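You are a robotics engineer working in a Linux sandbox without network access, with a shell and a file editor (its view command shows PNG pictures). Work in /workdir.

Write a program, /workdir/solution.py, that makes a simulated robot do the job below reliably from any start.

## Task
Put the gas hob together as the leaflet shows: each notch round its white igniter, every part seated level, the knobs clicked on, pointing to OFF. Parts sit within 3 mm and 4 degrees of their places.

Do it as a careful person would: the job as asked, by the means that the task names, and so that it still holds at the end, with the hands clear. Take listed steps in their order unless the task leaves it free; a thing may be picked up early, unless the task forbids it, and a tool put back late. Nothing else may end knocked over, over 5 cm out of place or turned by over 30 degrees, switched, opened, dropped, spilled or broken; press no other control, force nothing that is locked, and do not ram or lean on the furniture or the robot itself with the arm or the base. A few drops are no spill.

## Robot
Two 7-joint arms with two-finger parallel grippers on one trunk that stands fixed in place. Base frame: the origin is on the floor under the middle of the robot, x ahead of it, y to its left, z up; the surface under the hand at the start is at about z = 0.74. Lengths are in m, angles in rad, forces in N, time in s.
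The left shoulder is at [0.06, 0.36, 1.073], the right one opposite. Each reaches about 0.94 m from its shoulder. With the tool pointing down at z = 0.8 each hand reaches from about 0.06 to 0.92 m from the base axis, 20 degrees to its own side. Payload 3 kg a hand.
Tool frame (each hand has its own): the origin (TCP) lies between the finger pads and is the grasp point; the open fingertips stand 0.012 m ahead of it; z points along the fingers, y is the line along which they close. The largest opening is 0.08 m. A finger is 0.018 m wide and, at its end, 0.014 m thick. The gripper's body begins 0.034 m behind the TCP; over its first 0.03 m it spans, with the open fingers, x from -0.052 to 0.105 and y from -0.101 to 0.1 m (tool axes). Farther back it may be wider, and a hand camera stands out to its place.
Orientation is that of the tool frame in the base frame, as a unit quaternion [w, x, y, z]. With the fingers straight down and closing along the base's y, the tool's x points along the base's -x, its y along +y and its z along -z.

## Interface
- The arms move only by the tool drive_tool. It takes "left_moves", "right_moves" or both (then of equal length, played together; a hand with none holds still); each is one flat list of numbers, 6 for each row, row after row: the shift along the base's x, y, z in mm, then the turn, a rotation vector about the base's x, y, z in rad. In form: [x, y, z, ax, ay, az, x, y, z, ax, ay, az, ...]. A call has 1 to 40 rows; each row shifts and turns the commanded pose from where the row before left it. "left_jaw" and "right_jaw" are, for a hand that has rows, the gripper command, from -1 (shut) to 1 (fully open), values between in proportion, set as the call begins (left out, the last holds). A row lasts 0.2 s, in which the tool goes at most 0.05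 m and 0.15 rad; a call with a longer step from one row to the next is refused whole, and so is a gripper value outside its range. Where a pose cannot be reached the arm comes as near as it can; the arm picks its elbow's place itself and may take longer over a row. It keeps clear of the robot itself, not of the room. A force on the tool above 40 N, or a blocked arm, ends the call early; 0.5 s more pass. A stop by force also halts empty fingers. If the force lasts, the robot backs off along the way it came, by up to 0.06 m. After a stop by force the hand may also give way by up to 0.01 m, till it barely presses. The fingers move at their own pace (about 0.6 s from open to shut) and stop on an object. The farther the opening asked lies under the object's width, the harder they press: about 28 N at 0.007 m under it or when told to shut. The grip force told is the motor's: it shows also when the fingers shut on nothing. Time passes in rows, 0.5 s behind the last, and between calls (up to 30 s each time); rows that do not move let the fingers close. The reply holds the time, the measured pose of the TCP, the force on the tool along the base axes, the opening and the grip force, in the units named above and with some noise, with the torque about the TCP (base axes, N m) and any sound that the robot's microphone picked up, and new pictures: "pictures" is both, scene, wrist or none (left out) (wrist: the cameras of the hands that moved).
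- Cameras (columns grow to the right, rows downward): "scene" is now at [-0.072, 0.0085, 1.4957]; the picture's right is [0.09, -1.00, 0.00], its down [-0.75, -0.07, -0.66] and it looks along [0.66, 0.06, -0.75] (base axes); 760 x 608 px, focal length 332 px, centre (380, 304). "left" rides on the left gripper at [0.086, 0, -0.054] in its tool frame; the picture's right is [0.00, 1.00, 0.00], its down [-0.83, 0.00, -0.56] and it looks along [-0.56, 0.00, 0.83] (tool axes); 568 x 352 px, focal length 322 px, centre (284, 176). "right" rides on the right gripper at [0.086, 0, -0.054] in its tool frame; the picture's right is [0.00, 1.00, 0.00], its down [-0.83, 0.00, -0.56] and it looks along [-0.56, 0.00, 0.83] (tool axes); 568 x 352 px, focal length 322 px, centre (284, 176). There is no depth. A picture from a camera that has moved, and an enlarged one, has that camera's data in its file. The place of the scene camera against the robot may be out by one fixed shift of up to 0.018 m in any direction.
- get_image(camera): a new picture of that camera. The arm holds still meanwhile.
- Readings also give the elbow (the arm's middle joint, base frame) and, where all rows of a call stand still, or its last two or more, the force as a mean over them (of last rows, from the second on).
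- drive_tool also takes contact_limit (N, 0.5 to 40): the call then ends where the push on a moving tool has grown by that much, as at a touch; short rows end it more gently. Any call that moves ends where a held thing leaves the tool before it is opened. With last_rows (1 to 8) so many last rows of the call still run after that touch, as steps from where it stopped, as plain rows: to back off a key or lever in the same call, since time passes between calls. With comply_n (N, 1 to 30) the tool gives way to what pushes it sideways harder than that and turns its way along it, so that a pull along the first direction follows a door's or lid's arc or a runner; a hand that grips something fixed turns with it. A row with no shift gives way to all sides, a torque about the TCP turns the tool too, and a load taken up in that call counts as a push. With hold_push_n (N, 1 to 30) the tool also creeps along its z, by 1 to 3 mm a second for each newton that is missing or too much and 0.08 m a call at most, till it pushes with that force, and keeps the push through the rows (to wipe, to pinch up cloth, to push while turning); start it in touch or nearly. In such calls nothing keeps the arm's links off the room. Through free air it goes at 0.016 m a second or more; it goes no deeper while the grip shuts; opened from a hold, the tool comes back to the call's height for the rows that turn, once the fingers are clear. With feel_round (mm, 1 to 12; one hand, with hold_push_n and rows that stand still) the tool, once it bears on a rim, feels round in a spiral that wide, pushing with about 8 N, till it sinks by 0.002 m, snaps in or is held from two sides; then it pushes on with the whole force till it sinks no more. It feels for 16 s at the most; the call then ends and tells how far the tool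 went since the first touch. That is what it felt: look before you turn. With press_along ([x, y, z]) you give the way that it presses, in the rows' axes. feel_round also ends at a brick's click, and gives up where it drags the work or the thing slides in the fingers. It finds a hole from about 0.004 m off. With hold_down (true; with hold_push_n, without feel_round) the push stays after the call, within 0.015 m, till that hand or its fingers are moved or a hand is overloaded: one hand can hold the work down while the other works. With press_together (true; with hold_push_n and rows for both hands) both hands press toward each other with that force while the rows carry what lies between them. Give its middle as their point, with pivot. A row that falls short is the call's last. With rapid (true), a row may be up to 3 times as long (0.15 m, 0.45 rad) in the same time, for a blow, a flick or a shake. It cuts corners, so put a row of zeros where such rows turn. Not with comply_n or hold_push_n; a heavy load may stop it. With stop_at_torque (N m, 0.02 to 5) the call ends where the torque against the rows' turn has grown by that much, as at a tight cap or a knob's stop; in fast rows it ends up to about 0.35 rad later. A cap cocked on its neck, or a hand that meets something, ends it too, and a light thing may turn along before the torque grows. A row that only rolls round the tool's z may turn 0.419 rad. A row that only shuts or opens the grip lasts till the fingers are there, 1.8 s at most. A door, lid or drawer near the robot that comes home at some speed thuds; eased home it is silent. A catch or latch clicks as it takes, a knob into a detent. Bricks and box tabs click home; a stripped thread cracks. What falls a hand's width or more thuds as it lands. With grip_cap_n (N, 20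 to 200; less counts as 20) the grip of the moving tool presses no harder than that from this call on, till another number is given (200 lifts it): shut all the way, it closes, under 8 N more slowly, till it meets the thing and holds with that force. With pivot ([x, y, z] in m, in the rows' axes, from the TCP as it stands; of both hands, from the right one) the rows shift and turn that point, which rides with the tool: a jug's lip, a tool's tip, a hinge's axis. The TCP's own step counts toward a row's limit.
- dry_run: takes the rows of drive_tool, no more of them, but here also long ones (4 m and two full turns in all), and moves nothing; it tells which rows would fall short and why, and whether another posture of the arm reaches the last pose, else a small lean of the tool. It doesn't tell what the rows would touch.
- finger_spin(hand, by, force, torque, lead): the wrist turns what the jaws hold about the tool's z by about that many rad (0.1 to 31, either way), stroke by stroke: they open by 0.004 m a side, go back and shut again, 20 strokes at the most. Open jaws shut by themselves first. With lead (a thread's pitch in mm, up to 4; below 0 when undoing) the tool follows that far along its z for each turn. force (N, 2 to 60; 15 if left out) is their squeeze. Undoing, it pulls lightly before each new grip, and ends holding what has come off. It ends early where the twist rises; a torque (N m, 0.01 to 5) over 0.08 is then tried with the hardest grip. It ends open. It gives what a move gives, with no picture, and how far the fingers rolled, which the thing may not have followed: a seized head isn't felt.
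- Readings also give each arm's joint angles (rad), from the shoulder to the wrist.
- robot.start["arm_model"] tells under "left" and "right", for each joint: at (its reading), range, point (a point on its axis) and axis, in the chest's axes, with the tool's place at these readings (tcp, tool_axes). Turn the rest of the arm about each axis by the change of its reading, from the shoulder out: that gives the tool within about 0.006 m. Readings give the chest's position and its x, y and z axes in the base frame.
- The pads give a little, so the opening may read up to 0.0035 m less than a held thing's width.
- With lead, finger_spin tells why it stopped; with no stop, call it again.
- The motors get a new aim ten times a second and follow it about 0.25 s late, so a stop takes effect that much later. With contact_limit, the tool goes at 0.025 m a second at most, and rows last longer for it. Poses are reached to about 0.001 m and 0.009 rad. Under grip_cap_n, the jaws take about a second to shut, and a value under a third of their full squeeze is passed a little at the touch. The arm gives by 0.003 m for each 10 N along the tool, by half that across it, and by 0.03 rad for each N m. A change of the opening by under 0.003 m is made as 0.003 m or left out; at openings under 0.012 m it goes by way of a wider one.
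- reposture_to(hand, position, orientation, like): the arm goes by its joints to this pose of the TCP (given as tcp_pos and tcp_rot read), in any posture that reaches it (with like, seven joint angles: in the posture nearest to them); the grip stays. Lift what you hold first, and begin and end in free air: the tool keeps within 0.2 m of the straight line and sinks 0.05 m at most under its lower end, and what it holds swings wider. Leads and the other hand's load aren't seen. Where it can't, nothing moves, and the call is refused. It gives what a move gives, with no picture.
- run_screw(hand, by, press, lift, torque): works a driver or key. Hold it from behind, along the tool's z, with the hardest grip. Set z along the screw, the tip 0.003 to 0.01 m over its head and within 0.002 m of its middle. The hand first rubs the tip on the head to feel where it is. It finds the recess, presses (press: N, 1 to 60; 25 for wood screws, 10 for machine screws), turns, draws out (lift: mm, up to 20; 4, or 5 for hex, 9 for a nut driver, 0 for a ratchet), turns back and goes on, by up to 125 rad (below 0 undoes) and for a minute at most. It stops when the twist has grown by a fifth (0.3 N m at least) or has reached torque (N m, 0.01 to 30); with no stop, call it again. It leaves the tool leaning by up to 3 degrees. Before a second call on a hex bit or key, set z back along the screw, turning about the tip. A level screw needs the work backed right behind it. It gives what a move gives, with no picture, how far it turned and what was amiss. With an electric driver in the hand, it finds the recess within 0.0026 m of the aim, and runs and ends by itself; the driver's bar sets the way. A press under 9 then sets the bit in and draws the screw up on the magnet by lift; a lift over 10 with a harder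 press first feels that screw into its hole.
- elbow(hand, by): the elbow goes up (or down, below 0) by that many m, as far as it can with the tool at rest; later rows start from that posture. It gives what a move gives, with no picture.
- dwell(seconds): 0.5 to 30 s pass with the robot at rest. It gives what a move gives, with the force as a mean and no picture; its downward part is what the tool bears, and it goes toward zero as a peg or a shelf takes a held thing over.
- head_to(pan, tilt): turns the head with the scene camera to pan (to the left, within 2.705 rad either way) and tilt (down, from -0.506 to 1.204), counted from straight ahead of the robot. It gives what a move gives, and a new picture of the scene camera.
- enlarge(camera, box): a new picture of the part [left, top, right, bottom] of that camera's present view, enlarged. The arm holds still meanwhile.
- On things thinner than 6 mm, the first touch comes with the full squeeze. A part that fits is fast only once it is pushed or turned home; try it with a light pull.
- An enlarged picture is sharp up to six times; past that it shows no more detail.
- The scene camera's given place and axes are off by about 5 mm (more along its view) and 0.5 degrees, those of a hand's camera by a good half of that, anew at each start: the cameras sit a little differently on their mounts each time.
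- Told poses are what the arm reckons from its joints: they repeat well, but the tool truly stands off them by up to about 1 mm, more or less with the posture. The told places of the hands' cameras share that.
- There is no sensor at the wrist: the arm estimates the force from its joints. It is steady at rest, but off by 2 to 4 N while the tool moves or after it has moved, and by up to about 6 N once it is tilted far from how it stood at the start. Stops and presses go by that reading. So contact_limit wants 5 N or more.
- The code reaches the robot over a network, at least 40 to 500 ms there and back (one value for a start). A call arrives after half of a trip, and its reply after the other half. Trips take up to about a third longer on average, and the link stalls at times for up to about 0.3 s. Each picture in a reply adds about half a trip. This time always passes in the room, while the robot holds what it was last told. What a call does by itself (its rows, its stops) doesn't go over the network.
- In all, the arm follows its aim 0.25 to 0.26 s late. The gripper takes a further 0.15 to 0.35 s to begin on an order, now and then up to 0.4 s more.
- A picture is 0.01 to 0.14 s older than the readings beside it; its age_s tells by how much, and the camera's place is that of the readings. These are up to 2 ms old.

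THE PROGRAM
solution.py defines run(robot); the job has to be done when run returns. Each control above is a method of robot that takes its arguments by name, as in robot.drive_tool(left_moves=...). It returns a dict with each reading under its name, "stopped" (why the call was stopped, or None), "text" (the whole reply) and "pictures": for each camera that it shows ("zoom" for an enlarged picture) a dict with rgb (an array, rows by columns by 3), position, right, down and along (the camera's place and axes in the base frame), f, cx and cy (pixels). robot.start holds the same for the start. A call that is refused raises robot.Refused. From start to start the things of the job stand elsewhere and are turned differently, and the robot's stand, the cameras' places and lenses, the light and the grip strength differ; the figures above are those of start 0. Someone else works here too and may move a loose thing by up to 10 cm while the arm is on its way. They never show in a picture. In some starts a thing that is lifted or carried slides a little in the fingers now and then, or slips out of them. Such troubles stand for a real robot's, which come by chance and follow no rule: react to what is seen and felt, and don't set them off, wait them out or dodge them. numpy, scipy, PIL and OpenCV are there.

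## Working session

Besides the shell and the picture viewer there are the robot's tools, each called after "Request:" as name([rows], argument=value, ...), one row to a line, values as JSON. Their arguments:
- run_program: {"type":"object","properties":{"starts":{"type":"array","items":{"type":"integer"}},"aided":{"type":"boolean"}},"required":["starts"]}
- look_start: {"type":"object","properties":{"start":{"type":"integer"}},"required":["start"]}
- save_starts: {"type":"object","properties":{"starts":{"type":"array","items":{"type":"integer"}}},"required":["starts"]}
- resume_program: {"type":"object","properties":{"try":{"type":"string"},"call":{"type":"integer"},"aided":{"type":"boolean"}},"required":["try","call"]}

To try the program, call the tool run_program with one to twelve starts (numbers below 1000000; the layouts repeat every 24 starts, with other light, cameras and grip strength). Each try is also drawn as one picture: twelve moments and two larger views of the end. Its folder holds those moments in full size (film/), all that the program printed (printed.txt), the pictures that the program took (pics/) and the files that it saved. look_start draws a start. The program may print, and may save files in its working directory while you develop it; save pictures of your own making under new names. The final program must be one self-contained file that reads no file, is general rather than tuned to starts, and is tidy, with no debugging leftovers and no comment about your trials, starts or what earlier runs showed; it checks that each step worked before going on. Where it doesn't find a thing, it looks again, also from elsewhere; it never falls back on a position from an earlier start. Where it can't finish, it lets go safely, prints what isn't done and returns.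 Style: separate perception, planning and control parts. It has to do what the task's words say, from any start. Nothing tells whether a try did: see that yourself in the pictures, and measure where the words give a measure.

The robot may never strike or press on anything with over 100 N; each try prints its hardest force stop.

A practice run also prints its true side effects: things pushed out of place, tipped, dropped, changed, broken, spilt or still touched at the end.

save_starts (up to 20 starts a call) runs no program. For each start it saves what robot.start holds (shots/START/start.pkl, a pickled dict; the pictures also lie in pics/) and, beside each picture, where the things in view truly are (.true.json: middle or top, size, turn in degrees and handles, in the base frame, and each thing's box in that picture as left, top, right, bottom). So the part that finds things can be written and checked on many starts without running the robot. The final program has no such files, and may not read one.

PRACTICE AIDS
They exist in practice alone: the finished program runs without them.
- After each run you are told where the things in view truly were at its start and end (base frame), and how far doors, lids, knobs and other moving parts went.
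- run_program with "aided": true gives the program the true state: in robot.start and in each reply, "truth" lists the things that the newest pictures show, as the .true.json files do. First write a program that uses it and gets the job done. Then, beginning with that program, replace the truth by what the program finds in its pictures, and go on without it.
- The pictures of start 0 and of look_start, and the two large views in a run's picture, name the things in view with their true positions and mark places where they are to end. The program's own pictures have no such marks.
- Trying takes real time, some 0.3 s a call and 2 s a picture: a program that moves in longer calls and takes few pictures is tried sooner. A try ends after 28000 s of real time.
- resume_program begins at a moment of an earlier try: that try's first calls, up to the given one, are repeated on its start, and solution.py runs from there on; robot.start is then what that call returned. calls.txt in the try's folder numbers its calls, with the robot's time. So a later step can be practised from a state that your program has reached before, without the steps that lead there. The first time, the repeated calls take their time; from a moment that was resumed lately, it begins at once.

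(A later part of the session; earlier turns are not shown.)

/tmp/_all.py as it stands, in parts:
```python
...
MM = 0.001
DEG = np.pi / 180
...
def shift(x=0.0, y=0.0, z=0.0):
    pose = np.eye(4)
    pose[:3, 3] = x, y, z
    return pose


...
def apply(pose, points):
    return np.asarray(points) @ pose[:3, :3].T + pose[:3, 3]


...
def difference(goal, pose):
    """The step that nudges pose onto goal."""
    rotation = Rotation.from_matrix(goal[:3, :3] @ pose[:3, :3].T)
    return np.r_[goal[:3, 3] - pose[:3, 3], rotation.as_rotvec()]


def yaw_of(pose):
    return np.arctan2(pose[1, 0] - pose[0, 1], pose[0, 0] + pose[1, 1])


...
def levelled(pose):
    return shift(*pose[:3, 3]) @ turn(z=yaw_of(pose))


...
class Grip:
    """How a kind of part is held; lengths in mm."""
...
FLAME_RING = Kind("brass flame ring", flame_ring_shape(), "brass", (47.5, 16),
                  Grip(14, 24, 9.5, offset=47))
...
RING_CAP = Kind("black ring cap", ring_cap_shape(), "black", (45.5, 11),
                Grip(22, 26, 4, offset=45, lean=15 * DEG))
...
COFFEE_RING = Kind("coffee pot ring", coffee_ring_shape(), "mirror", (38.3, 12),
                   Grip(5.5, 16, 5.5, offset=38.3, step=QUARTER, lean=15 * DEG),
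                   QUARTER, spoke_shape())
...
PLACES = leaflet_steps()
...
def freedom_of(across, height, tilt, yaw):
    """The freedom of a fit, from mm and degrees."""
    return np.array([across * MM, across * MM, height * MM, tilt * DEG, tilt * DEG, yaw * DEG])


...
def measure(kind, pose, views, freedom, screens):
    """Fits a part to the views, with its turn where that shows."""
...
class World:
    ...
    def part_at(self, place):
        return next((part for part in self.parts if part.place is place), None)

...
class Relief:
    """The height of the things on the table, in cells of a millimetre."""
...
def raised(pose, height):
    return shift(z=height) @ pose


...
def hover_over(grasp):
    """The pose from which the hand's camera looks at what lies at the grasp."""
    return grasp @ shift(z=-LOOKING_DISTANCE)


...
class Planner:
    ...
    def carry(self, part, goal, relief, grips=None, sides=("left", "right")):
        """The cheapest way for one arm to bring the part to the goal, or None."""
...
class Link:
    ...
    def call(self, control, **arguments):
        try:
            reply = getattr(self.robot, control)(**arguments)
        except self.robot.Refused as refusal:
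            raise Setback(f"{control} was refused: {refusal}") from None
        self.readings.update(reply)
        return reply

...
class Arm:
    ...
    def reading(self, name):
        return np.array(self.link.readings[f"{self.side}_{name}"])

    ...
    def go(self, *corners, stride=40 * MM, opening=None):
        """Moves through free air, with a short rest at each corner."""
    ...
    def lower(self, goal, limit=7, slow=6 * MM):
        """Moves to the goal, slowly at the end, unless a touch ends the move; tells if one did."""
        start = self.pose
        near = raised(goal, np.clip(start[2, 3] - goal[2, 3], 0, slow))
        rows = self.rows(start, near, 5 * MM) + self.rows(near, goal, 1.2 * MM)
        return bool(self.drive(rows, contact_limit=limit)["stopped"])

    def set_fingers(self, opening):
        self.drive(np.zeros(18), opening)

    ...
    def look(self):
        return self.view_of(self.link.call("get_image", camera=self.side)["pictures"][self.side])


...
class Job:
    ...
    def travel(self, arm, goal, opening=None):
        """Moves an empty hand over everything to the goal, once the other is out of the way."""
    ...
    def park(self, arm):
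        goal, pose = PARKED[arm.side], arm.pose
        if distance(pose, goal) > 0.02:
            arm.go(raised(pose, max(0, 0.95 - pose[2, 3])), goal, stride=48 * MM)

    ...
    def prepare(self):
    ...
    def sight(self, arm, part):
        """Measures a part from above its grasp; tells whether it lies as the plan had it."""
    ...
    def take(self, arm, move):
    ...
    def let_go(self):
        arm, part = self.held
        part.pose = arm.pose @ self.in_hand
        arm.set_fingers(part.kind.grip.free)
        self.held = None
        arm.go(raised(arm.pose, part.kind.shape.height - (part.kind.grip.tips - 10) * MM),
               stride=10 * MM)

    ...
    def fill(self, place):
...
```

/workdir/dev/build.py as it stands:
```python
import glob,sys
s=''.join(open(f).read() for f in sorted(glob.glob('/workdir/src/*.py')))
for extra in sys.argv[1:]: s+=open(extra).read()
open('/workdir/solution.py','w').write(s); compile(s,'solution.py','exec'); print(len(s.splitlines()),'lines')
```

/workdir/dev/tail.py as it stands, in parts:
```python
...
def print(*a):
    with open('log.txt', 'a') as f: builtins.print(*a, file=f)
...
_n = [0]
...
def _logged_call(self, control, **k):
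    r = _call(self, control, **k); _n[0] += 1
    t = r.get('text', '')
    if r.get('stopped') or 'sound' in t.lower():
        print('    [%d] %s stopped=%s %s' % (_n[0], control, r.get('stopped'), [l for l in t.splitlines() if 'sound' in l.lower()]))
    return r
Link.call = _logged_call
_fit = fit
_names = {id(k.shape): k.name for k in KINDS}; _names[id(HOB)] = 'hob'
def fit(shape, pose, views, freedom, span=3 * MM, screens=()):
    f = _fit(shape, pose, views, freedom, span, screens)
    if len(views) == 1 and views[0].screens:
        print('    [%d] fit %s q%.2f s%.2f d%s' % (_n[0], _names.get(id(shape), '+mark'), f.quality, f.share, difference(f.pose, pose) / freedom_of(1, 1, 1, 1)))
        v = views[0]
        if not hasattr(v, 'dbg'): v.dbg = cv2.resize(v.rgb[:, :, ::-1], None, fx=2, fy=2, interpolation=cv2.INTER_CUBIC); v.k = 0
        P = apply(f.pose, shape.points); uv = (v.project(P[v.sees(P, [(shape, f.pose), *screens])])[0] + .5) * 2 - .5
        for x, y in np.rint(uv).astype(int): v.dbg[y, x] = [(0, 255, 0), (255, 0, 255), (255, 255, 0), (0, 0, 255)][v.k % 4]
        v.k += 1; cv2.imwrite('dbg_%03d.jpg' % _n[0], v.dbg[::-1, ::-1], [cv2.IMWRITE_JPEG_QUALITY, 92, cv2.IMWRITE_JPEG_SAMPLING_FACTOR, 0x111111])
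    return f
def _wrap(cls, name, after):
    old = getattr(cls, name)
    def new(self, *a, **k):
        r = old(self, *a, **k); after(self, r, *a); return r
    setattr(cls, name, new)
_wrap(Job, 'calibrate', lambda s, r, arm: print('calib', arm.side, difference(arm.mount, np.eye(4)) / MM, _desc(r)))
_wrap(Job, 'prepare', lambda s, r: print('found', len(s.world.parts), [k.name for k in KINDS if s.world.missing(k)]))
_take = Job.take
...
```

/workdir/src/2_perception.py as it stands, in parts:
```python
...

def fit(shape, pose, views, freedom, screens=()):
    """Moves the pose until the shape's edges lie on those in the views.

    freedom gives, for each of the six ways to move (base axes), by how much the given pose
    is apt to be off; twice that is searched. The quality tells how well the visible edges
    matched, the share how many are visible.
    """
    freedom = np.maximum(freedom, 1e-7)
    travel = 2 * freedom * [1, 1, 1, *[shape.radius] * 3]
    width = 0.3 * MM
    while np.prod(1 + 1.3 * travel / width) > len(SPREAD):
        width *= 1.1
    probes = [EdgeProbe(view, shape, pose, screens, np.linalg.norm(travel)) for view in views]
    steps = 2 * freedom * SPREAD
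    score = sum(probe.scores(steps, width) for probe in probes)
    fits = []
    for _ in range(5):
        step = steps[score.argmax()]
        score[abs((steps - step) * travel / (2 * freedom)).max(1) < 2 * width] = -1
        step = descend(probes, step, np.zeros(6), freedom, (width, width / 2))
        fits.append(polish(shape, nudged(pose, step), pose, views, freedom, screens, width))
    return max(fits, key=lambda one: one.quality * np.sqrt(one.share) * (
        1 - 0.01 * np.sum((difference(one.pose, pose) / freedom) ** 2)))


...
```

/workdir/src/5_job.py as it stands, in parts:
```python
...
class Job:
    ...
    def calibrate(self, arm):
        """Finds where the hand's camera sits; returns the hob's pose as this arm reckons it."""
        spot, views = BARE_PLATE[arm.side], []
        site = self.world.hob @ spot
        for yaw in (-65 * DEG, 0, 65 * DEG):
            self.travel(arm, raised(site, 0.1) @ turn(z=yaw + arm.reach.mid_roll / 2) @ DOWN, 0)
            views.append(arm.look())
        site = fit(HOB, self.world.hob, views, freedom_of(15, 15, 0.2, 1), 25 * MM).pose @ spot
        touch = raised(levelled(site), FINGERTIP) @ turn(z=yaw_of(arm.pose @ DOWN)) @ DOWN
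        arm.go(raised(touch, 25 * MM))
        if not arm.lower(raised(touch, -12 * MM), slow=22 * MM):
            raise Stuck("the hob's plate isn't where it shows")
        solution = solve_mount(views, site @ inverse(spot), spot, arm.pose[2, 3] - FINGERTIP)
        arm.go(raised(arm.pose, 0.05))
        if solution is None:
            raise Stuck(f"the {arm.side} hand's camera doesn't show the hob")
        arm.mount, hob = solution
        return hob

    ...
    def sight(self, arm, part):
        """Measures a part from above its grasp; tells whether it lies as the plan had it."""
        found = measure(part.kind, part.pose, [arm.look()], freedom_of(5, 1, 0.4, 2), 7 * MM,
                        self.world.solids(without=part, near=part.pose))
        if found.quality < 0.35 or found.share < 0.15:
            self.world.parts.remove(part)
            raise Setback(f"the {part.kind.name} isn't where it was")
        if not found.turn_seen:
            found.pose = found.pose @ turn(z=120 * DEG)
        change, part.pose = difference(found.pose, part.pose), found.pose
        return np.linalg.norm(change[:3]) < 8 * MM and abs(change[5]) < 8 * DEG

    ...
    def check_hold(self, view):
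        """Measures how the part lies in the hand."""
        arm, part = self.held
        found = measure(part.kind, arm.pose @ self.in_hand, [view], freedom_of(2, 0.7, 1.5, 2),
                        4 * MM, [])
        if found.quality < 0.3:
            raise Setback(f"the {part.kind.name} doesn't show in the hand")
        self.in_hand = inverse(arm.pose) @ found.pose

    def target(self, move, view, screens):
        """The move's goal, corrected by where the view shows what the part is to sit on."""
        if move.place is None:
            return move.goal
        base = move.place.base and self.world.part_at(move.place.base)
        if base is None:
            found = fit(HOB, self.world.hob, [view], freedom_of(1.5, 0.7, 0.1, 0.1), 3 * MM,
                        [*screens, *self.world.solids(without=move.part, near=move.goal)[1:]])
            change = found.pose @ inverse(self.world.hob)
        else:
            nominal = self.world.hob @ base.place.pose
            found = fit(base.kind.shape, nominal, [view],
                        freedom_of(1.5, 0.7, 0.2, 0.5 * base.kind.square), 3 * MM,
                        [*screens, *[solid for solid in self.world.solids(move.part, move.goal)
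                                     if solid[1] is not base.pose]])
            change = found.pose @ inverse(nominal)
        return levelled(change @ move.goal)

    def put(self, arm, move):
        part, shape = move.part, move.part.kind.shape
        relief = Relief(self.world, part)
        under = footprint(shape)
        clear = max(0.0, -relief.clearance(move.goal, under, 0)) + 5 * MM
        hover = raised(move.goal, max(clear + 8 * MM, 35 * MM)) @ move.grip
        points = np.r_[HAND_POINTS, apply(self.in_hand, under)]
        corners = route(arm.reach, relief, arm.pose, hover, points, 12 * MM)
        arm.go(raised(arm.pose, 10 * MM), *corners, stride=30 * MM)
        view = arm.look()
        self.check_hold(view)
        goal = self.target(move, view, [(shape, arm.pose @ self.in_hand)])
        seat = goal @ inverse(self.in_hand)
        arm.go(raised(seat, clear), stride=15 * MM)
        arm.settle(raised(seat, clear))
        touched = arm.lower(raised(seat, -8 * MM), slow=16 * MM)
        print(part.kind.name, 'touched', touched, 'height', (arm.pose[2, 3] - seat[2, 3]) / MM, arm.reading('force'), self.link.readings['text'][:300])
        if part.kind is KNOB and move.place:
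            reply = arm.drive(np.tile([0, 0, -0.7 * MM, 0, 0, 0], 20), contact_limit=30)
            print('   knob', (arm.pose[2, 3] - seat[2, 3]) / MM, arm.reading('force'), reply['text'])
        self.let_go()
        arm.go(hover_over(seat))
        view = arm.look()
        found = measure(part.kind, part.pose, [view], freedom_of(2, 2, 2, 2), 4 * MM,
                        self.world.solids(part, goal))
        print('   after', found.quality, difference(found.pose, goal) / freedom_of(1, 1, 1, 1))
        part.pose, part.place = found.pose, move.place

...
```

View /workdir/start0/pics/000_scene.png

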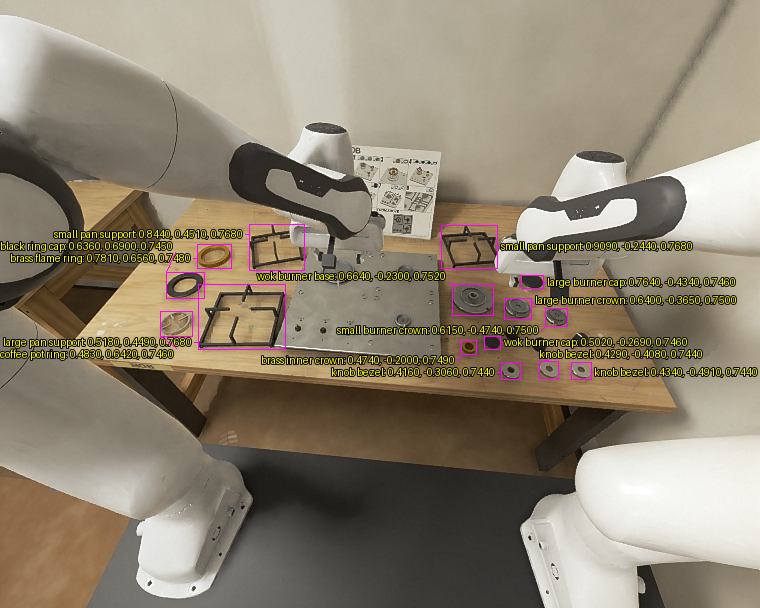

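```bash
cd /workdir && python3 - <<'E'
import re
p='src/5_job.py'; s=open(p).read()
s=s.replace("freedom_of(15, 15, 0.2, 1), 25 * MM).pose","freedom_of(12, 12, 0.2, 1)).pose")
s=s.replace("freedom_of(5, 1, 0.4, 2), 7 * MM,\n","freedom_of(4, 1, 0.4, 2),\n")
s=s.replace("freedom_of(2, 0.7, 1.5, 2),\n                        4 * MM, [])","freedom_of(1.5, 3, 1.5, 2), [])")
s=s.replace("freedom_of(1.5, 0.7, 0.1, 0.1), 3 * MM,\n","freedom_of(1.5, 0.7, 0.1, 0.1),\n")
s=s.replace("0.5 * base.kind.square), 3 * MM,\n","0.5 * base.kind.square),\n")
s=s.replace("freedom_of(2, 2, 2, 2), 4 * MM,\n","freedom_of(2, 2, 2, 2),\n")
s=s.replace("arm.reading('force'), self.link.readings['text'][:300])","arm.reading('force'))")
s=s.replace("arm.reading('force'), reply['text'])","arm.reading('force'))")
open(p,'w').write(s)
p='dev/tail.py'; s=open(p).read()
s=s.replace("def fit(shape, pose, views, freedom, span=3 * MM, screens=()):\n    f = _fit(shape, pose, views, freedom, span, screens)","def fit(shape, pose, views, freedom, screens=()):\n    f = _fit(shape, pose, views, freedom, screens)")
s=s.replace("difference(f.pose, pose) / freedom_of(1, 1, 1, 1)))\n        v = views[0]","difference(f.pose, pose) / freedom_of(1, 1, 1, 1)), _versus(shape, f.pose))\n        v = views[0]")
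s=s.replace("_fit = fit\n","""_fit = fit
_last = {}
def _versus(shape, pose):
    T = _last.get('truth')
    if not T: return ''
    T = T['things'] if isinstance(T, dict) else T
    T = [t for t in T if t['name'] == _names.get(id(shape))]
    if not T: return ''
    c = apply(pose, [0, 0, shape.height / 2]); t = min(T, key=lambda t: np.linalg.norm(c - t['centre']))
    return 'fit-true %s yaw %.1f/%s %s' % ((c - t['centre']) / MM, yaw_of(pose) / DEG, t.get('yaw'), {k: v for k, v in t.items() if k not in ('name', 'centre', 'yaw', 'box', 'id')})
""")
s=s.replace("    t = r.get('text', '')\n","    t = r.get('text', '')\n    if r.get('truth'): _last['truth'] = r['truth']\n")
open(p,'w').write(s)
E
python3 dev/build.py dev/tail.py; head -c 900 shots/0/pics/000_scene.true.json; ls runs | tail -5
```

```text
1487 lines
{"time_s": 0.0, "things": [{"name": "wok burner base", "centre": [0.664, -0.23, 0.752], "size": [0.124, 0.122, 0.024], "yaw": -58.0, "tilt": 0, "foot_top_z": [0.74, 0.764], "box": [452, 284, 493, 315]}, {"name": "brass flame ring", "centre": [0.781, 0.656, 0.748], "size": [0.108, 0.108, 0.016], "yaw": -101.0, "tilt": 0, "foot_top_z": [0.74, 0.756], "box": [197, 244, 231, 268]}, {"name": "black ring cap", "centre": [0.636, 0.69, 0.745], "size": [0.112, 0.112, 0.011], "yaw": -100.0, "tilt": 0, "foot_top_z": [0.74, 0.751], "box": [166, 272, 204, 298]}, {"name": "brass inner crown", "centre": [0.474, -0.2, 0.749], "size": [0.038, 0.038, 0.019], "yaw": -64.0, "tilt": 0, "foot_top_z": [0.74, 0.759], "box": [461, 340, 476, 354]}, {"name": "wok burner cap", "centre": [0.502, -0.269, 0.746], "size": [0.042, 0.042, 0.012], "yaw": -93.0, "tilt": 0, "foot_top_z": [0.74, 0.752], "box": [484, 336, 500009_start9
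010_start0
011_start0
012_start0
013_start0
```

Request:
run_program(starts=[0,1], aided=true)

```text
start 0: the program ran to its end; ended at 111 s after 43 calls; force stops 1, the hardest at 40 N; side effects: none; picture: runs/014_start0/film.png
truly, at the start (base frame, m): wok burner base middle [0.664, -0.23, 0.752], turned -58.0 degrees; brass flame ring middle [0.781, 0.656, 0.748], turned -101.0 degrees; black ring cap middle [0.636, 0.69, 0.745], turned -100.0 degrees; brass inner crown middle [0.474, -0.2, 0.749], turned -64.0 degrees; wok burner cap middle [0.502, -0.269, 0.746], turned -93.0 degrees; large burner crown middle [0.64, -0.365, 0.75], turned -128.0 degrees; large burner cap middle [0.764, -0.434, 0.746], turned -95.0 degrees; small burner crown middle [0.615, -0.474, 0.75], turned -120.0 degrees; small burner cap middle [0.901, -0.4, 0.746], turned -93.0 degrees; knob bezel middle [0.416, -0.306, 0.744], turned -108.0 degrees; knob bezel middle [0.429, -0.408, 0.744], turned -94.0 degrees; knob bezel middle [0.434, -0.491, 0.744], turned -108.0 degrees; large pan support middle [0.518, 0.449, 0.768], turned -84.0 degrees; small pan support middle [0.844, 0.451, 0.768], turned -69.0 degrees; small pan support middle [0.909, -0.244, 0.768], turned -78.0 degrees; coffee pot ring middle [0.483, 0.642, 0.746], turned -89.0 degrees
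truly, at the end (base frame, m): wok burner base middle [0.612, -0.109, 0.792], turned -72.0 degrees; brass flame ring middle [0.781, 0.656, 0.748], turned -101.0 degrees; black ring cap middle [0.636, 0.69, 0.745], turned -100.0 degrees; brass inner crown middle [0.474, -0.2, 0.749], turned -64.0 degrees; wok burner cap middle [0.502, -0.269, 0.746], turned -93.0 degrees; large burner crown middle [0.64, -0.365, 0.75], turned -128.0 degrees; large burner cap middle [0.764, -0.434, 0.746], turned -95.0 degrees; small burner crown middle [0.615, -0.474, 0.75], turned -120.0 degrees; small burner cap middle [0.901, -0.4, 0.746], turned -93.0 degrees; knob bezel middle [0.416, -0.306, 0.744], turned -108.0 degrees; knob bezel middle [0.429, -0.408, 0.744], turned -94.0 degrees; knob bezel middle [0.434, -0.491, 0.744], turned -108.0 degrees; large pan support middle [0.518, 0.449, 0.768], turned -84.0 degrees; small pan support middle [0.844, 0.451, 0.768], turned -69.0 degrees; small pan support middle [0.909, -0.244, 0.768], turned -78.0 degrees; coffee pot ring middle [0.483, 0.642, 0.746], turned -89.0 degrees

start 1: the program ran to its end; ended at 236 s after 118 calls; force stops 0; side effects: hob wok ring is still touched; picture: runs/014_start1/film.png
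truly, at the start (base frame, m): wok burner base middle [0.629, -0.222, 0.752], turned -55.0 degrees; brass flame ring middle [0.867, 0.641, 0.748], turned -105.0 degrees; black ring cap middle [0.633, 0.692, 0.745], turned -103.0 degrees; brass inner crown middle [0.457, -0.173, 0.749], turned -61.0 degrees; wok burner cap middle [0.445, -0.237, 0.746], turned -81.0 degrees; large burner crown middle [0.64, -0.365, 0.75], turned -128.0 degrees; large burner cap middle [0.767, -0.422, 0.746], turned -79.0 degrees; small burner crown middle [0.61, -0.48, 0.75], turned -129.0 degrees; small burner cap middle [0.89, -0.397, 0.746], turned -111.0 degrees; knob bezel middle [0.412, -0.304, 0.744], turned -81.0 degrees; knob bezel middle [0.412, -0.378, 0.744], turned -98.0 degrees; knob bezel middle [0.412, -0.495, 0.744], turned -88.0 degrees; large pan support middle [0.5, 0.457, 0.768], turned -80.0 degrees; small pan support middle [0.827, 0.461, 0.768], turned -90.0 degrees; small pan support middle [0.901, -0.235, 0.768], turned -99.0 degrees; coffee pot ring middle [0.472, 0.665, 0.746], turned -79.0 degrees
truly, at the end (base frame, m): wok burner base middle [0.704, 0.2, 0.794], turned -91.0 degrees; brass flame ring middle [0.443, 0.554, 1.131], turned -144.0 degrees; black ring cap middle [0.633, 0.692, 0.745], turned -103.0 degrees; brass inner crown middle [0.457, -0.173, 0.749], turned -61.0 degrees; wok burner cap middle [0.445, -0.237, 0.746], turned -81.0 degrees; large burner crown middle [0.725, -0.015, 0.792], turned -90.0 degrees; large burner cap middle [0.767, -0.422, 0.746], turned -79.0 degrees; small burner crown middle [0.524, -0.015, 0.792], turned -90.0 degrees; small burner cap middle [0.89, -0.397, 0.746], turned -111.0 degrees; knob bezel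 middle [0.412, -0.304, 0.744], turned -81.0 degrees; knob bezel middle [0.412, -0.378, 0.744], turned -98.0 degrees; knob bezel middle [0.412, -0.495, 0.744], turned -88.0 degrees; large pan support middle [0.5, 0.457, 0.768], turned -80.0 degrees; small pan support middle [0.827, 0.461, 0.768], turned -90.0 degrees; small pan support middle [0.901, -0.235, 0.768], turned -99.0 degrees; coffee pot ring middle [0.472, 0.665, 0.746], turned -79.0 degrees
```

```bash
cd /workdir && cut -c1-260 runs/014_start0/log.txt; echo; cut -c1-260 runs/014_start1/log.txt
```

```text
    [20] drive_tool stopped=stopped in row 12 (left hand): the force on the tool passed its limit at 40 N (the readings are from after the stop); the commanded pose is now the measured one []
    [20] fit hob q0.61 s0.25 d[-0.53  0.01 -0.25 -0.02 -0.09  0.04] 
    [20] fit hob q0.61 s0.21 d[ 0.81 -0.62 -0.65 -0.06  0.05  0.01] 
    [20] fit hob q0.59 s0.21 d[ 1.39  0.34 -0.17 -0.11  0.09  0.01] 
    [20] fit hob q0.61 s0.25 d[ 0.    0.   -0.01  0.    0.    0.  ] 
    [20] fit hob q0.61 s0.20 d[ 0.01  0.01 -0.02  0.01  0.01  0.  ] 
    [20] fit hob q0.59 s0.21 d[ 0.    0.01  0.02 -0.02  0.01 -0.  ] 
calib left [ 1.09  1.18 -3.45 -2.07 -0.86 -0.76] 620.1 101.2 780.8 y-0.1 t0.0
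    [32] drive_tool stopped=stopped in row 13 (right hand): the force on the tool changed by as much as was asked; the commanded pose now lies on the row's line, as far along as the tool got []
    [32] fit hob q0.61 s0.34 d[ 0.45 -3.21 -0.97  0.16 -0.37 -0.05] 
    [32] fit hob q0.66 s0.37 d[ 0.9   0.74 -0.77  0.01 -0.15 -0.07] 
    [32] fit hob q0.67 s0.29 d[-2.53  3.08 -0.86 -0.2  -0.28 -0.07] 
    [32] fit hob q0.61 s0.34 d[-0.01 -0.01  0.01  0.01 -0.01  0.01] 
    [32] fit hob q0.65 s0.37 d[ 0.   -0.   -0.02  0.   -0.02  0.  ] 
    [32] fit hob q0.67 s0.29 d[-0.   -0.   -0.01 -0.01 -0.01 -0.  ] 
calib right [ 0.1  -1.64 -5.35 -3.86 -1.77 -1.08] 619.3 100.5 780.3 y0.1 t0.0
found 19 []
    [35] fit wok burner base q0.63 s0.95 d[-0.04 -0.97 -0.81  0.08  0.06  0.  ] fit-true [-0.98  0.3  -0.07] yaw 42.9/-58.0 {'size': [0.124, 0.122, 0.024], 'tilt': 0, 'foot_top_z': [0.74, 0.764]}
[35] t=93 TAKE right wok burner base at 663.0 -229.7 739.9 y42.9 t0.1 cost 5.0 lean 0 head 43 -> None
    opening 29.2 grasp miss [ 0.18 -0.03  0.08  0.21  0.08  0.02]
    [42] drive_tool stopped=stopped in row 13 (right hand): the held thing left the tool; the commanded pose is now the measured one []
wok burner base: the right hand didn't arrive (stopped in row 13 (right hand): the held thing left the tool; the commanded pose is now the measured one)
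Stopped: still holding.
END 35.611101139

    [18] drive_tool stopped=stopped in row 12 (left hand): the force on the tool changed by as much as was asked; the commanded pose now lies on the row's line, as far along as the tool got []
    [18] fit hob q0.64 s0.32 d[-1.2  -0.29 -1.39 -0.23  0.05  0.11] 
    [18] fit hob q0.57 s0.27 d[ 0.71 -1.05 -1.05 -0.21 -0.34  0.11] 
    [18] fit hob q0.61 s0.25 d[ 1.48  0.81 -1.47  0.07 -0.47  0.05] 
    [18] fit hob q0.64 s0.32 d[-0.   -0.    0.01 -0.01 -0.    0.  ] 
    [18] fit hob q0.58 s0.27 d[ 0.01 -0.02 -0.02 -0.   -0.03  0.01] 
    [18] fit hob q0.61 s0.25 d[-0.01  0.01 -0.02 -0.01 -0.02 -0.01] 
calib left [ 0.73  2.5  -4.54  4.71  2.75  1.43] 620.0 99.7 779.9 y-0.3 t0.0
    [29] drive_tool stopped=stopped in row 17 (right hand): the force on the tool changed by as much as was asked; the commanded pose now lies on the row's line, as far along as the tool got []
    [29] fit hob q0.58 s0.35 d[-0.99 -2.39 -0.98  0.28 -0.48  0.06] 
    [29] fit hob q0.60 s0.39 d[ 0.96  0.68 -0.94  0.12 -0.22  0.06] 
    [29] fit hob q0.64 s0.44 d[-1.34  3.45 -1.57 -0.05 -0.34  0.05] 
    [29] fit hob q0.58 s0.35 d[-0.02 -0.01  0.01  0.02 -0.02  0.01] 
    [29] fit hob q0.61 s0.38 d[ 0.01  0.   -0.05 -0.   -0.04  0.  ] 
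    [29] fit hob q0.65 s0.44 d[-0.    0.   -0.    0.01 -0.02 -0.  ] 
calib right [ 1.38 -3.19 -1.57 -2.55 -1.7  -1.38] 620.5 99.7 780.3 y-0.0 t0.0
found 19 []
    [32] fit wok burner base q0.61 s0.94 d[ 0.81 -0.21 -0.66 -0.14  0.14  0.  ] fit-true [ 0.28  0.76 -0.31] yaw 45.9/-55.0 {'size': [0.124, 0.122, 0.024], 'tilt': 0, 'foot_top_z': [0.74, 0.764]}
[32] t=80 TAKE right wok burner base at 629.3 -221.3 739.7 y46.1 t0.2 cost 5.0 lean 0 head 46 -> None
    opening 29.0 grasp miss [-0.4   0.57 -0.59  0.04 -0.11 -0.16]
    [37] fit wok burner base q0.65 s0.62 d[-0.25  0.25  0.09  0.25 -0.3  -0.  ] fit-true [ 0.44 -0.27 -0.22] yaw 11.4/-90.0 {'size': [0.124, 0.122, 0.024], 'tilt': 0, 'foot_top_z': [0.815, 0.84]}
    [42] drive_tool stopped=stopped in row 8 (right hand): the force on the tool changed by as much as was asked; the commanded pose now lies on the row's line, as far along as the tool got []
wok burner base touched True height -0.21669009627267588 [-0.3  0.   1.1]
    [46] fit wok burner base q0.65 s0.94 d[ 0.1  -0.26  0.03 -0.19  0.16  0.  ] fit-true [ 1.19 -0.11 -0.09] yaw 11.1/-90.0 {'size': [0.124, 0.122, 0.024], 'tilt': 0, 'foot_top_z': [0.78, 0.804]}
   after 0.6513197522366118 [ 0.02 -0.12 -0.18 -0.1  -0.09 -0.31]
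    [49] fit wok burner base q0.64 s0.96 d[ 0.37  0.26 -0.33  0.17  0.02  0.  ] fit-true [ 1.56  0.12 -0.42] yaw 10.8/-90.0 {'size': [0.124, 0.122, 0.024], 'tilt': 0, 'foot_top_z': [0.78, 0.804]}
[49] t=113 TAKE left wok burner base at 530.6 80.1 779.6 y10.7 t0.1 cost 0.0 lean 0 head 10 -> wok burner base
    opening 29.0 grasp miss [ 0.43 -0.23 -0.08 -0.03  0.34  0.25]
    [57] fit wok burner base q0.62 s0.68 d[-0.38 -0.65  0.29  0.03 -0.2   0.  ] fit-true [ 1.15 -0.11 -0.63] yaw 10.5/-91.0 {'size': [0.124, 0.122, 0.024], 'tilt': 0, 'foot_top_z': [0.817, 0.842]}
    [57] fit hob q0.64 s0.06 d[ 0.1   0.24 -0.44  0.03  0.04 -0.02] 
    [62] drive_tool stopped=stopped in row 16 (left hand): the force on the tool changed by as much as was asked; the commanded pose now lies on the row's line, as far along as the tool got []
wok burner base touched True height 0.03064111847583817 [-0.8 -0.7 -2.6]
    [66] fit wok burner base q0.64 s0.95 d[-0.3   0.32 -0.34 -0.   -0.3  -0.  ] fit-true [ 1.8  -0.65 -0.65] yaw 11.1/-91.0 {'size': [0.124, 0.122, 0.024], 'tilt': 0, 'foot_top_z': [0.782, 0.806]}
   after 0.6353037795053325 [ 0.13 -0.34 -0.3   0.04  0.   -1.1 ]
    [69] fit large burner crown q0.63 s0.88 d[ 1.01  0.17 -0.12  0.05 -0.06 -0.  ] fit-true [ 0.39  0.25 -0.28] yaw -27.0/-128.0 {'size': [0.076, 0.075, 0.02], 'tilt': 0, 'foot_top_z': [0.74, 0.76]}
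[69] t=148 TAKE right large burner crown at 640.4 -364.7 739.7 y-26.9 t0.1 cost 0.0 lean 0 head -27 -> large burner crown
    opening 58.4 grasp miss [-0.31  0.05 -0.12 -0.25 -0.06  0.5 ]
    [77] fit large burner crown q0.64 s0.63 d[ 0.23  0.2  -0.31 -0.03  0.13  0.  ] fit-true [ 1.01 -0.38 -0.59] yaw 10.1/-91.0 {'size': [0.076, 0.075, 0.02], 'tilt': 0, 'foot_top_z': [0.817, 0.838]}
    [77] fit hob q0.64 s0.11 d[ 0.36  0.15 -0.12 -0.03 -0.02  0.08] 
    [82] drive_tool stopped=stopped in row 14 (right hand): the force on the tool changed by as much as was asked; the commanded pose now lies on the row's line, as far along as the tool got []
large burner crown touched True height -0.2837699612729949 [0.6 0.9 1.9]
    [86] fit large burner crown q0.62 s0.88 d[-0.31 -0.36 -0.22 -0.2  -0.12 -0.  ] fit-true [ 0.51 -0.46 -0.41] yaw 10.8/-90.0 {'size': [0.076, 0.075, 0.02], 'tilt': 0, 'foot_top_z': [0.782, 0.802]}
   after 0.6204326577864498 [ 0.11 -0.2  -0.5  -0.07 -0.13 -0.37]
    [88] fit small burner crown q0.63 s0.89 d[ 1.24 -0.09 -0.38  0.04 -0.05  0.  ] fit-true [ 0.89  0.5  -0.45] yaw -28.0/-129.0 {'size': [0.062, 0.061, 0.02], 'tilt': 0, 'foot_top_z': [0.74, 0.76]}
[88] t=178 TAKE right small burner crown at 610.9 -479.5 739.5 y-27.9 t0.1 cost 0.0 lean 0 head -28 -> small burner crown
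    opening 44.8 grasp miss [-0.61  0.1   0.45  0.11  0.44  0.12]
    [96] fit small burner crown q0.68 s0.64 d[ 0.02  0.11  0.36 -0.09  0.14  0.  ] fit-true [ 0.66  0.24 -0.09] yaw 10.9/-90.0 {'size': [0.062, 0.061, 0.02], 'tilt': 1, 'foot_top_z': [0.817, 0.838]}
    [96] fit hob q0.66 s0.12 d[ 0.35  0.08 -0.08 -0.03  0.    0.11] 
    [101] drive_tool stopped=stopped in row 14 (right hand): the force on the tool changed by as much as was asked; the commanded pose now lies on the row's line, as far along as the tool got []
small burner crown touched True height -0.5758461407870952 [-2.1  0.4  1. ]
    [105] fit small burner crown q0.61 s0.89 d[ 0.05 -0.13  0.17  0.08 -0.1  -0.  ] fit-true [ 1.26 -0.02 -0.32] yaw 11.2/-90.0 {'size': [0.062, 0.061, 0.02], 'tilt': 0, 'foot_top_z': [0.782, 0.802]}
   after 0.6135433282731532 [-0.18  0.07 -0.4   0.01 -0.15  0.27]
    [109] fit brass flame ring q0.78 s0.79 d[-1.53  0.43 -0.59  0.2  -0.07 -0.  ] fit-true [ 1.31 -0.78 -0.77] yaw 0.0/-105.0 {'size': [0.108, 0.108, 0.016], 'tilt': 0, 'foot_top_z': [0.74, 0.756]}
[109] t=217 TAKE left brass flame ring at 868.3 640.2 739.2 y0.0 t0.2 cost 3.2 lean 22 head 45 -> brass flame ring
    opening 12.9 grasp miss [ 0.02 -0.18 -0.43  0.39 -0.31 -0.02]
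    [117] fit brass flame ring q0.76 s0.49 d[ 4.08  0.49 -5.89  3.2   0.58  0.01] fit-true [ 1.16 -0.66 -1.26] yaw -48.8/-150.0 {'size': [0.108, 0.108, 0.016], 'tilt': 4, 'foot_top_z': [0.821, 0.844]}
brass flame ring: the brass flame ring doesn't show in the hand
Stopped: still holding.
END 32.048797475
```

```bash
cd /workdir && cat runs/014_start0/calls.txt | cut -c1-150 | sed -n '17,22p;38,44p'
python3 - <<'E'
import pickle,json
d={}
for s in range(24):
    st=pickle.load(open(f'/workdir/shots/{s}/start.pkl','rb')); d[s]=[round(float(x),3) for x in [*st['left_tcp_pos'],*st['right_tcp_pos']]]
open('/workdir/dev/which.py','w').write('\n_STARTS=%r\ndef _which(robot):\n    p=np.r_[robot.start["left_tcp_pos"],robot.start["right_tcp_pos"]]\n    return min(_STARTS,key=lambda s:np.linalg.norm(p-_STARTS[s]))\n'%d)
print(d[0],d[1],d[2])
E
cat > dev/exp1.py <<'E'

import dataclasses
def _grip_test(job, kind, grip):
    object.__setattr__(kind, 'grip', grip)
    part = next(p for p in job.world.parts if p.kind is kind)
    print('=====', kind.name, grip)
    for _ in range(2):
        move = job.planner.carry(part, levelled(part.pose), Relief(job.world, part))
        if move is None: print('no plan'); return
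        arm = job.arms[move.side]
        job.travel(arm, hover_over(levelled(part.pose) @ move.grip), grip.free)
        if job.sight(arm, part): break
    job.take(arm, move)
    g = arm.pose
    def rep(tag):
        v = arm.look(); T = [t for t in _last['truth'] if t['name'] == kind.name] if not isinstance(_last['truth'], dict) else [t for t in _last['truth']['things'] if t['name'] == kind.name]
        c = apply(arm.pose @ job.in_hand, [0, 0, kind.shape.height / 2])
        print('  ', tag, 'true-nominal', T and (np.array(T[0]['centre']) - c) / MM, T and T[0]['tilt'], 'open %.1f' % arm.opening, arm.reading('force'))
    rep('gripped')
    arm.go(raised(g, 0.02), stride=10 * MM); rep('lifted')
    job.link.call('dwell', seconds=8); rep('dwelt')
    arm.go(raised(g, 0.08), shift(-0.1, 0, 0.08) @ g, raised(g, 0.08), raised(g, 0.02), stride=30 * MM); rep('moved')
    measure(kind, arm.pose @ job.in_hand, [arm.look()], freedom_of(1.5, 3, 1.5, 2), [])
    arm.lower(raised(g, -2 * MM), slow=10 * MM)
    job.let_go()
def _explore(job, places):
    for place in places:
        for _ in range(4):
            try: job.fill(place)
            except Setback as s:
                print('SETBACK', s)
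                if job.held:
                    arm, part = job.held
                    job.held = None; arm.set_fingers(part.kind.grip.free); job.world.parts.remove(part); arm.go(raised(arm.pose, 0.05)); break
            if job.world.part_at(place): break
def run(robot):
    s = _which(robot); job = Job(robot)
    try:
        job.prepare()
        if s == 0:
            for kind, grip in [(FLAME_RING, Grip(52, 42, 9.5)), (FLAME_RING, Grip(14, 24, 9.5, offset=47)), (FLAME_RING, Grip(14, 24, 2, offset=47)),
                               (RING_CAP, Grip(22, 26, 1.5, offset=45)), (RING_CAP, Grip(41.5, 34, 1.5)), (COFFEE_RING, COFFEE_RING.grip)]:
                try: _grip_test(job, kind, grip)
                except Setback as e: print('SETBACK', e)
        elif s == 1:
            for kind, grip in [(FLAME_RING, Grip(14, 24, 1.5, offset=47)), (FLAME_RING, Grip(50, 36, 1.5))]:
                try: _grip_test(job, kind, grip)
                except Setback as e: print('SETBACK', e)
        elif s == 2: _explore(job, PLACES[9:15])
        elif s == 3: _explore(job, [PLACES[1], PLACES[2], PLACES[7], PLACES[8], *PLACES[15:]])
        for arm in job.arms.values(): job.park(arm)
    except Exception: print(traceback.format_exc())
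E
python3 - <<'E'
p='/workdir/dev/tail.py'; s=open(p).read()
s=s.replace("{k: v for k, v in t.items() if k not in ('name', 'centre', 'yaw', 'box', 'id')})","'t%s z%s' % (t.get('tilt'), t.get('foot_top_z')))")
s=s.replace("print('    [%d] %s stopped=%s %s' % (_n[0], control, r.get('stopped'),","print('    [%d] %s stopped=%s %s' % (_n[0], control, str(r.get('stopped')).split('; the comm')[0].replace('the force on the tool changed by as much as was asked','touch').replace('stopped in ',''),")
s=s.replace("    if len(views) == 1 and views[0].screens:","    if len(views) == 1 and views[0].screens and _last.get('ready'):")
s=s.replace("_wrap(Job, 'prepare', lambda s, r: print(","_wrap(Job, 'prepare', lambda s, r: _last.update(ready=1) or print(")
open(p,'w').write(s)
E
python3 dev/build.py dev/tail.py dev/which.py dev/exp1.py
```

```text
17 27.6 s drive_tool
18 28.0 s get_image
19 29.9 s drive_tool
20 33.1 s drive_tool
21 35.1 s drive_tool
22 39.1 s drive_tool
38 97.4 s drive_tool
39 98.7 s drive_tool
40 101.3 s drive_tool
41 103.2 s drive_tool
42 106.6 s drive_tool
43 110.8 s drive_tool
[0.518, 0.144, 1.009, 0.489, -0.3, 0.995] [0.63, 0.104, 1.046, 0.503, -0.339, 1.056] [0.623, 0.257, 1.042, 0.439, -0.279, 1.019]
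1544 lines
```

Request:
run_program(starts=[0,1,2,3], aided=true)

```text
start 0: the program ran to its end; ended at 329 s after 149 calls; force stops 0; side effects: none; picture: runs/015_start0/film.png
truly, at the start (base frame, m): wok burner base middle [0.664, -0.23, 0.752], turned -58.0 degrees; brass flame ring middle [0.781, 0.656, 0.748], turned -101.0 degrees; black ring cap middle [0.636, 0.69, 0.745], turned -100.0 degrees; brass inner crown middle [0.474, -0.2, 0.749], turned -64.0 degrees; wok burner cap middle [0.502, -0.269, 0.746], turned -93.0 degrees; large burner crown middle [0.64, -0.365, 0.75], turned -128.0 degrees; large burner cap middle [0.764, -0.434, 0.746], turned -95.0 degrees; small burner crown middle [0.615, -0.474, 0.75], turned -120.0 degrees; small burner cap middle [0.901, -0.4, 0.746], turned -93.0 degrees; knob bezel middle [0.416, -0.306, 0.744], turned -108.0 degrees; knob bezel middle [0.429, -0.408, 0.744], turned -94.0 degrees; knob bezel middle [0.434, -0.491, 0.744], turned -108.0 degrees; large pan support middle [0.518, 0.449, 0.768], turned -84.0 degrees; small pan support middle [0.844, 0.451, 0.768], turned -69.0 degrees; small pan support middle [0.909, -0.244, 0.768], turned -78.0 degrees; coffee pot ring middle [0.483, 0.642, 0.746], turned -89.0 degrees
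truly, at the end (base frame, m): wok burner base middle [0.664, -0.23, 0.752], turned -58.0 degrees; brass flame ring middle [0.782, 0.662, 0.748], turned -99.0 degrees; black ring cap middle [0.636, 0.694, 0.745], turned -101.0 degrees; brass inner crown middle [0.474, -0.2, 0.749], turned -64.0 degrees; wok burner cap middle [0.502, -0.269, 0.746], turned -93.0 degrees; large burner crown middle [0.64, -0.365, 0.75], turned -128.0 degrees; large burner cap middle [0.764, -0.434, 0.746], turned -95.0 degrees; small burner crown middle [0.615, -0.474, 0.75], turned -120.0 degrees; small burner cap middle [0.901, -0.4, 0.746], turned -93.0 degrees; knob bezel middle [0.416, -0.306, 0.744], turned -108.0 degrees; knob bezel middle [0.429, -0.408, 0.744], turned -94.0 degrees; knob bezel middle [0.434, -0.491, 0.744], turned -108.0 degrees; large pan support middle [0.518, 0.449, 0.768], turned -84.0 degrees; small pan support middle [0.844, 0.451, 0.768], turned -69.0 degrees; small pan support middle [0.909, -0.244, 0.768], turned -78.0 degrees; coffee pot ring middle [0.483, 0.645, 0.746], turned -89.0 degrees

start 1: the program ran to its end; ended at 162 s after 70 calls; force stops 1, the hardest at 40 N; side effects: none; picture: runs/015_start1/film.png
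truly, at the start (base frame, m): wok burner base middle [0.629, -0.222, 0.752], turned -55.0 degrees; brass flame ring middle [0.867, 0.641, 0.748], turned -105.0 degrees; black ring cap middle [0.633, 0.692, 0.745], turned -103.0 degrees; brass inner crown middle [0.457, -0.173, 0.749], turned -61.0 degrees; wok burner cap middle [0.445, -0.237, 0.746], turned -81.0 degrees; large burner crown middle [0.64, -0.365, 0.75], turned -128.0 degrees; large burner cap middle [0.767, -0.422, 0.746], turned -79.0 degrees; small burner crown middle [0.61, -0.48, 0.75], turned -129.0 degrees; small burner cap middle [0.89, -0.397, 0.746], turned -111.0 degrees; knob bezel middle [0.412, -0.304, 0.744], turned -81.0 degrees; knob bezel middle [0.412, -0.378, 0.744], turned -98.0 degrees; knob bezel middle [0.412, -0.495, 0.744], turned -88.0 degrees; large pan support middle [0.5, 0.457, 0.768], turned -80.0 degrees; small pan support middle [0.827, 0.461, 0.768], turned -90.0 degrees; small pan support middle [0.901, -0.235, 0.768], turned -99.0 degrees; coffee pot ring middle [0.472, 0.665, 0.746], turned -79.0 degrees
truly, at the end (base frame, m): wok burner base middle [0.629, -0.222, 0.752], turned -55.0 degrees; brass flame ring middle [0.884, 0.646, 0.748], turned -103.0 degrees; black ring cap middle [0.633, 0.692, 0.745], turned -103.0 degrees; brass inner crown middle [0.457, -0.173, 0.749], turned -61.0 degrees; wok burner cap middle [0.445, -0.237, 0.746], turned -81.0 degrees; large burner crown middle [0.64, -0.365, 0.75], turned -128.0 degrees; large burner cap middle [0.767, -0.422, 0.746], turned -79.0 degrees; small burner crown middle [0.61, -0.48, 0.75], turned -129.0 degrees; small burner cap middle [0.89, -0.397, 0.746], turned -111.0 degrees; knob bezel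 middle [0.412, -0.304, 0.744], turned -81.0 degrees; knob bezel middle [0.412, -0.378, 0.744], turned -98.0 degrees; knob bezel middle [0.412, -0.495, 0.744], turned -88.0 degrees; large pan support middle [0.5, 0.457, 0.768], turned -80.0 degrees; small pan support middle [0.827, 0.461, 0.768], turned -90.0 degrees; small pan support middle [0.901, -0.235, 0.768], turned -99.0 degrees; coffee pot ring middle [0.472, 0.665, 0.746], turned -79.0 degrees

start 2: the program ran to its end; ended at 436 s after 209 calls; force stops 0; side effects: none; picture: runs/015_start2/film.png
truly, at the start (base frame, m): wok burner base middle [0.667, -0.18, 0.752], turned -66.0 degrees; brass flame ring middle [0.835, 0.728, 0.748], turned -97.0 degrees; black ring cap middle [0.699, 0.71, 0.745], turned -89.0 degrees; brass inner crown middle [0.441, -0.117, 0.749], turned -89.0 degrees; wok burner cap middle [0.535, -0.142, 0.746], turned -99.0 degrees; large burner crown middle [0.69, -0.315, 0.75], turned -128.0 degrees; large burner cap middle [0.816, -0.397, 0.746], turned -101.0 degrees; small burner crown middle [0.672, -0.453, 0.75], turned -151.0 degrees; small burner cap middle [0.911, -0.374, 0.746], turned -81.0 degrees; knob bezel middle [0.444, -0.177, 0.744], turned -93.0 degrees; knob bezel middle [0.457, -0.255, 0.744], turned -125.0 degrees; knob bezel middle [0.491, -0.365, 0.744], turned -100.0 degrees; large pan support middle [0.593, 0.499, 0.768], turned -86.0 degrees; small pan support middle [0.865, 0.503, 0.768], turned -80.0 degrees; small pan support middle [0.905, -0.205, 0.768], turned -105.0 degrees; coffee pot ring middle [0.514, 0.704, 0.746], turned -112.0 degrees
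truly, at the end (base frame, m): wok burner base middle [0.667, -0.18, 0.752], turned -66.0 degrees; brass flame ring middle [0.835, 0.728, 0.748], turned -97.0 degrees; black ring cap middle [0.699, 0.71, 0.745], turned -89.0 degrees; brass inner crown middle [0.441, -0.117, 0.749], turned -89.0 degrees; wok burner cap middle [0.535, -0.142, 0.746], turned -99.0 degrees; large burner crown middle [0.69, -0.315, 0.75], turned -128.0 degrees; large burner cap middle [0.816, -0.397, 0.746], turned -101.0 degrees; small burner crown middle [0.672, -0.453, 0.75], turned -151.0 degrees; small burner cap middle [0.911, -0.374, 0.746], turned -81.0 degrees; knob bezel middle [0.519, 0.249, 0.784], turned -2.0 degrees; knob bezel middle [0.52, 0.32, 0.784], turned -130.0 degrees; knob bezel middle [0.52, 0.181, 0.784], turned -56.0 degrees; large pan support middle [0.593, 0.499, 0.768], turned -86.0 degrees; small pan support middle [0.865, 0.503, 0.768], turned -80.0 degrees; small pan support middle [0.905, -0.205, 0.768], turned -105.0 degrees; coffee pot ring middle [0.514, 0.704, 0.746], turned -112.0 degrees

start 3: the program ran to its end; ended at 372 s after 180 calls; force stops 0; side effects: none; picture: runs/015_start3/film.png
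truly, at the start (base frame, m): wok burner base middle [0.626, -0.223, 0.752], turned -75.0 degrees; brass flame ring middle [0.784, 0.629, 0.748], turned -80.0 degrees; black ring cap middle [0.612, 0.672, 0.745], turned -87.0 degrees; brass inner crown middle [0.471, -0.162, 0.749], turned -90.0 degrees; wok burner cap middle [0.424, -0.252, 0.746], turned -83.0 degrees; large burner crown middle [0.64, -0.365, 0.75], turned -128.0 degrees; large burner cap middle [0.75, -0.416, 0.746], turned -83.0 degrees; small burner crown middle [0.646, -0.508, 0.75], turned -148.0 degrees; small burner cap middle [0.883, -0.396, 0.746], turned -104.0 degrees; knob bezel middle [0.496, -0.27, 0.744], turned -95.0 degrees; knob bezel middle [0.443, -0.349, 0.744], turned -103.0 degrees; knob bezel middle [0.398, -0.495, 0.744], turned -88.0 degrees; large pan support middle [0.504, 0.464, 0.768], turned -95.0 degrees; small pan support middle [0.722, 0.451, 0.768], turned -90.0 degrees; small pan support middle [0.856, -0.239, 0.768], turned -99.0 degrees; coffee pot ring middle [0.415, 0.676, 0.746], turned -85.0 degrees
truly, at the end (base frame, m): wok burner base middle [0.626, -0.223, 0.752], turned -75.0 degrees; brass flame ring middle [0.784, 0.629, 0.748], turned -80.0 degrees; black ring cap middle [0.612, 0.672, 0.745], turned -87.0 degrees; brass inner crown middle [0.471, -0.162, 0.749], turned -90.0 degrees; wok burner cap middle [0.424, -0.252, 0.746], turned -83.0 degrees; large burner crown middle [0.725, -0.014, 0.792], turned -90.0 degrees; large burner cap middle [0.725, -0.015, 0.802], turned -72.0 degrees; small burner crown middle [0.525, -0.016, 0.792], turned -89.0 degrees; small burner cap middle [0.525, -0.017, 0.802], turned -18.0 degrees; knob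 bezel middle [0.496, -0.27, 0.744], turned -95.0 degrees; knob bezel middle [0.443, -0.349, 0.744], turned -103.0 degrees; knob bezel middle [0.398, -0.495, 0.744], turned -88.0 degrees; large pan support middle [0.705, 0.2, 0.808], turned -90.0 degrees; small pan support middle [0.726, -0.015, 0.808], turned -90.0 degrees; small pan support middle [0.525, -0.016, 0.808], turned -90.0 degrees; coffee pot ring middle [0.524, -0.016, 0.835], turned -90.0 degrees
```

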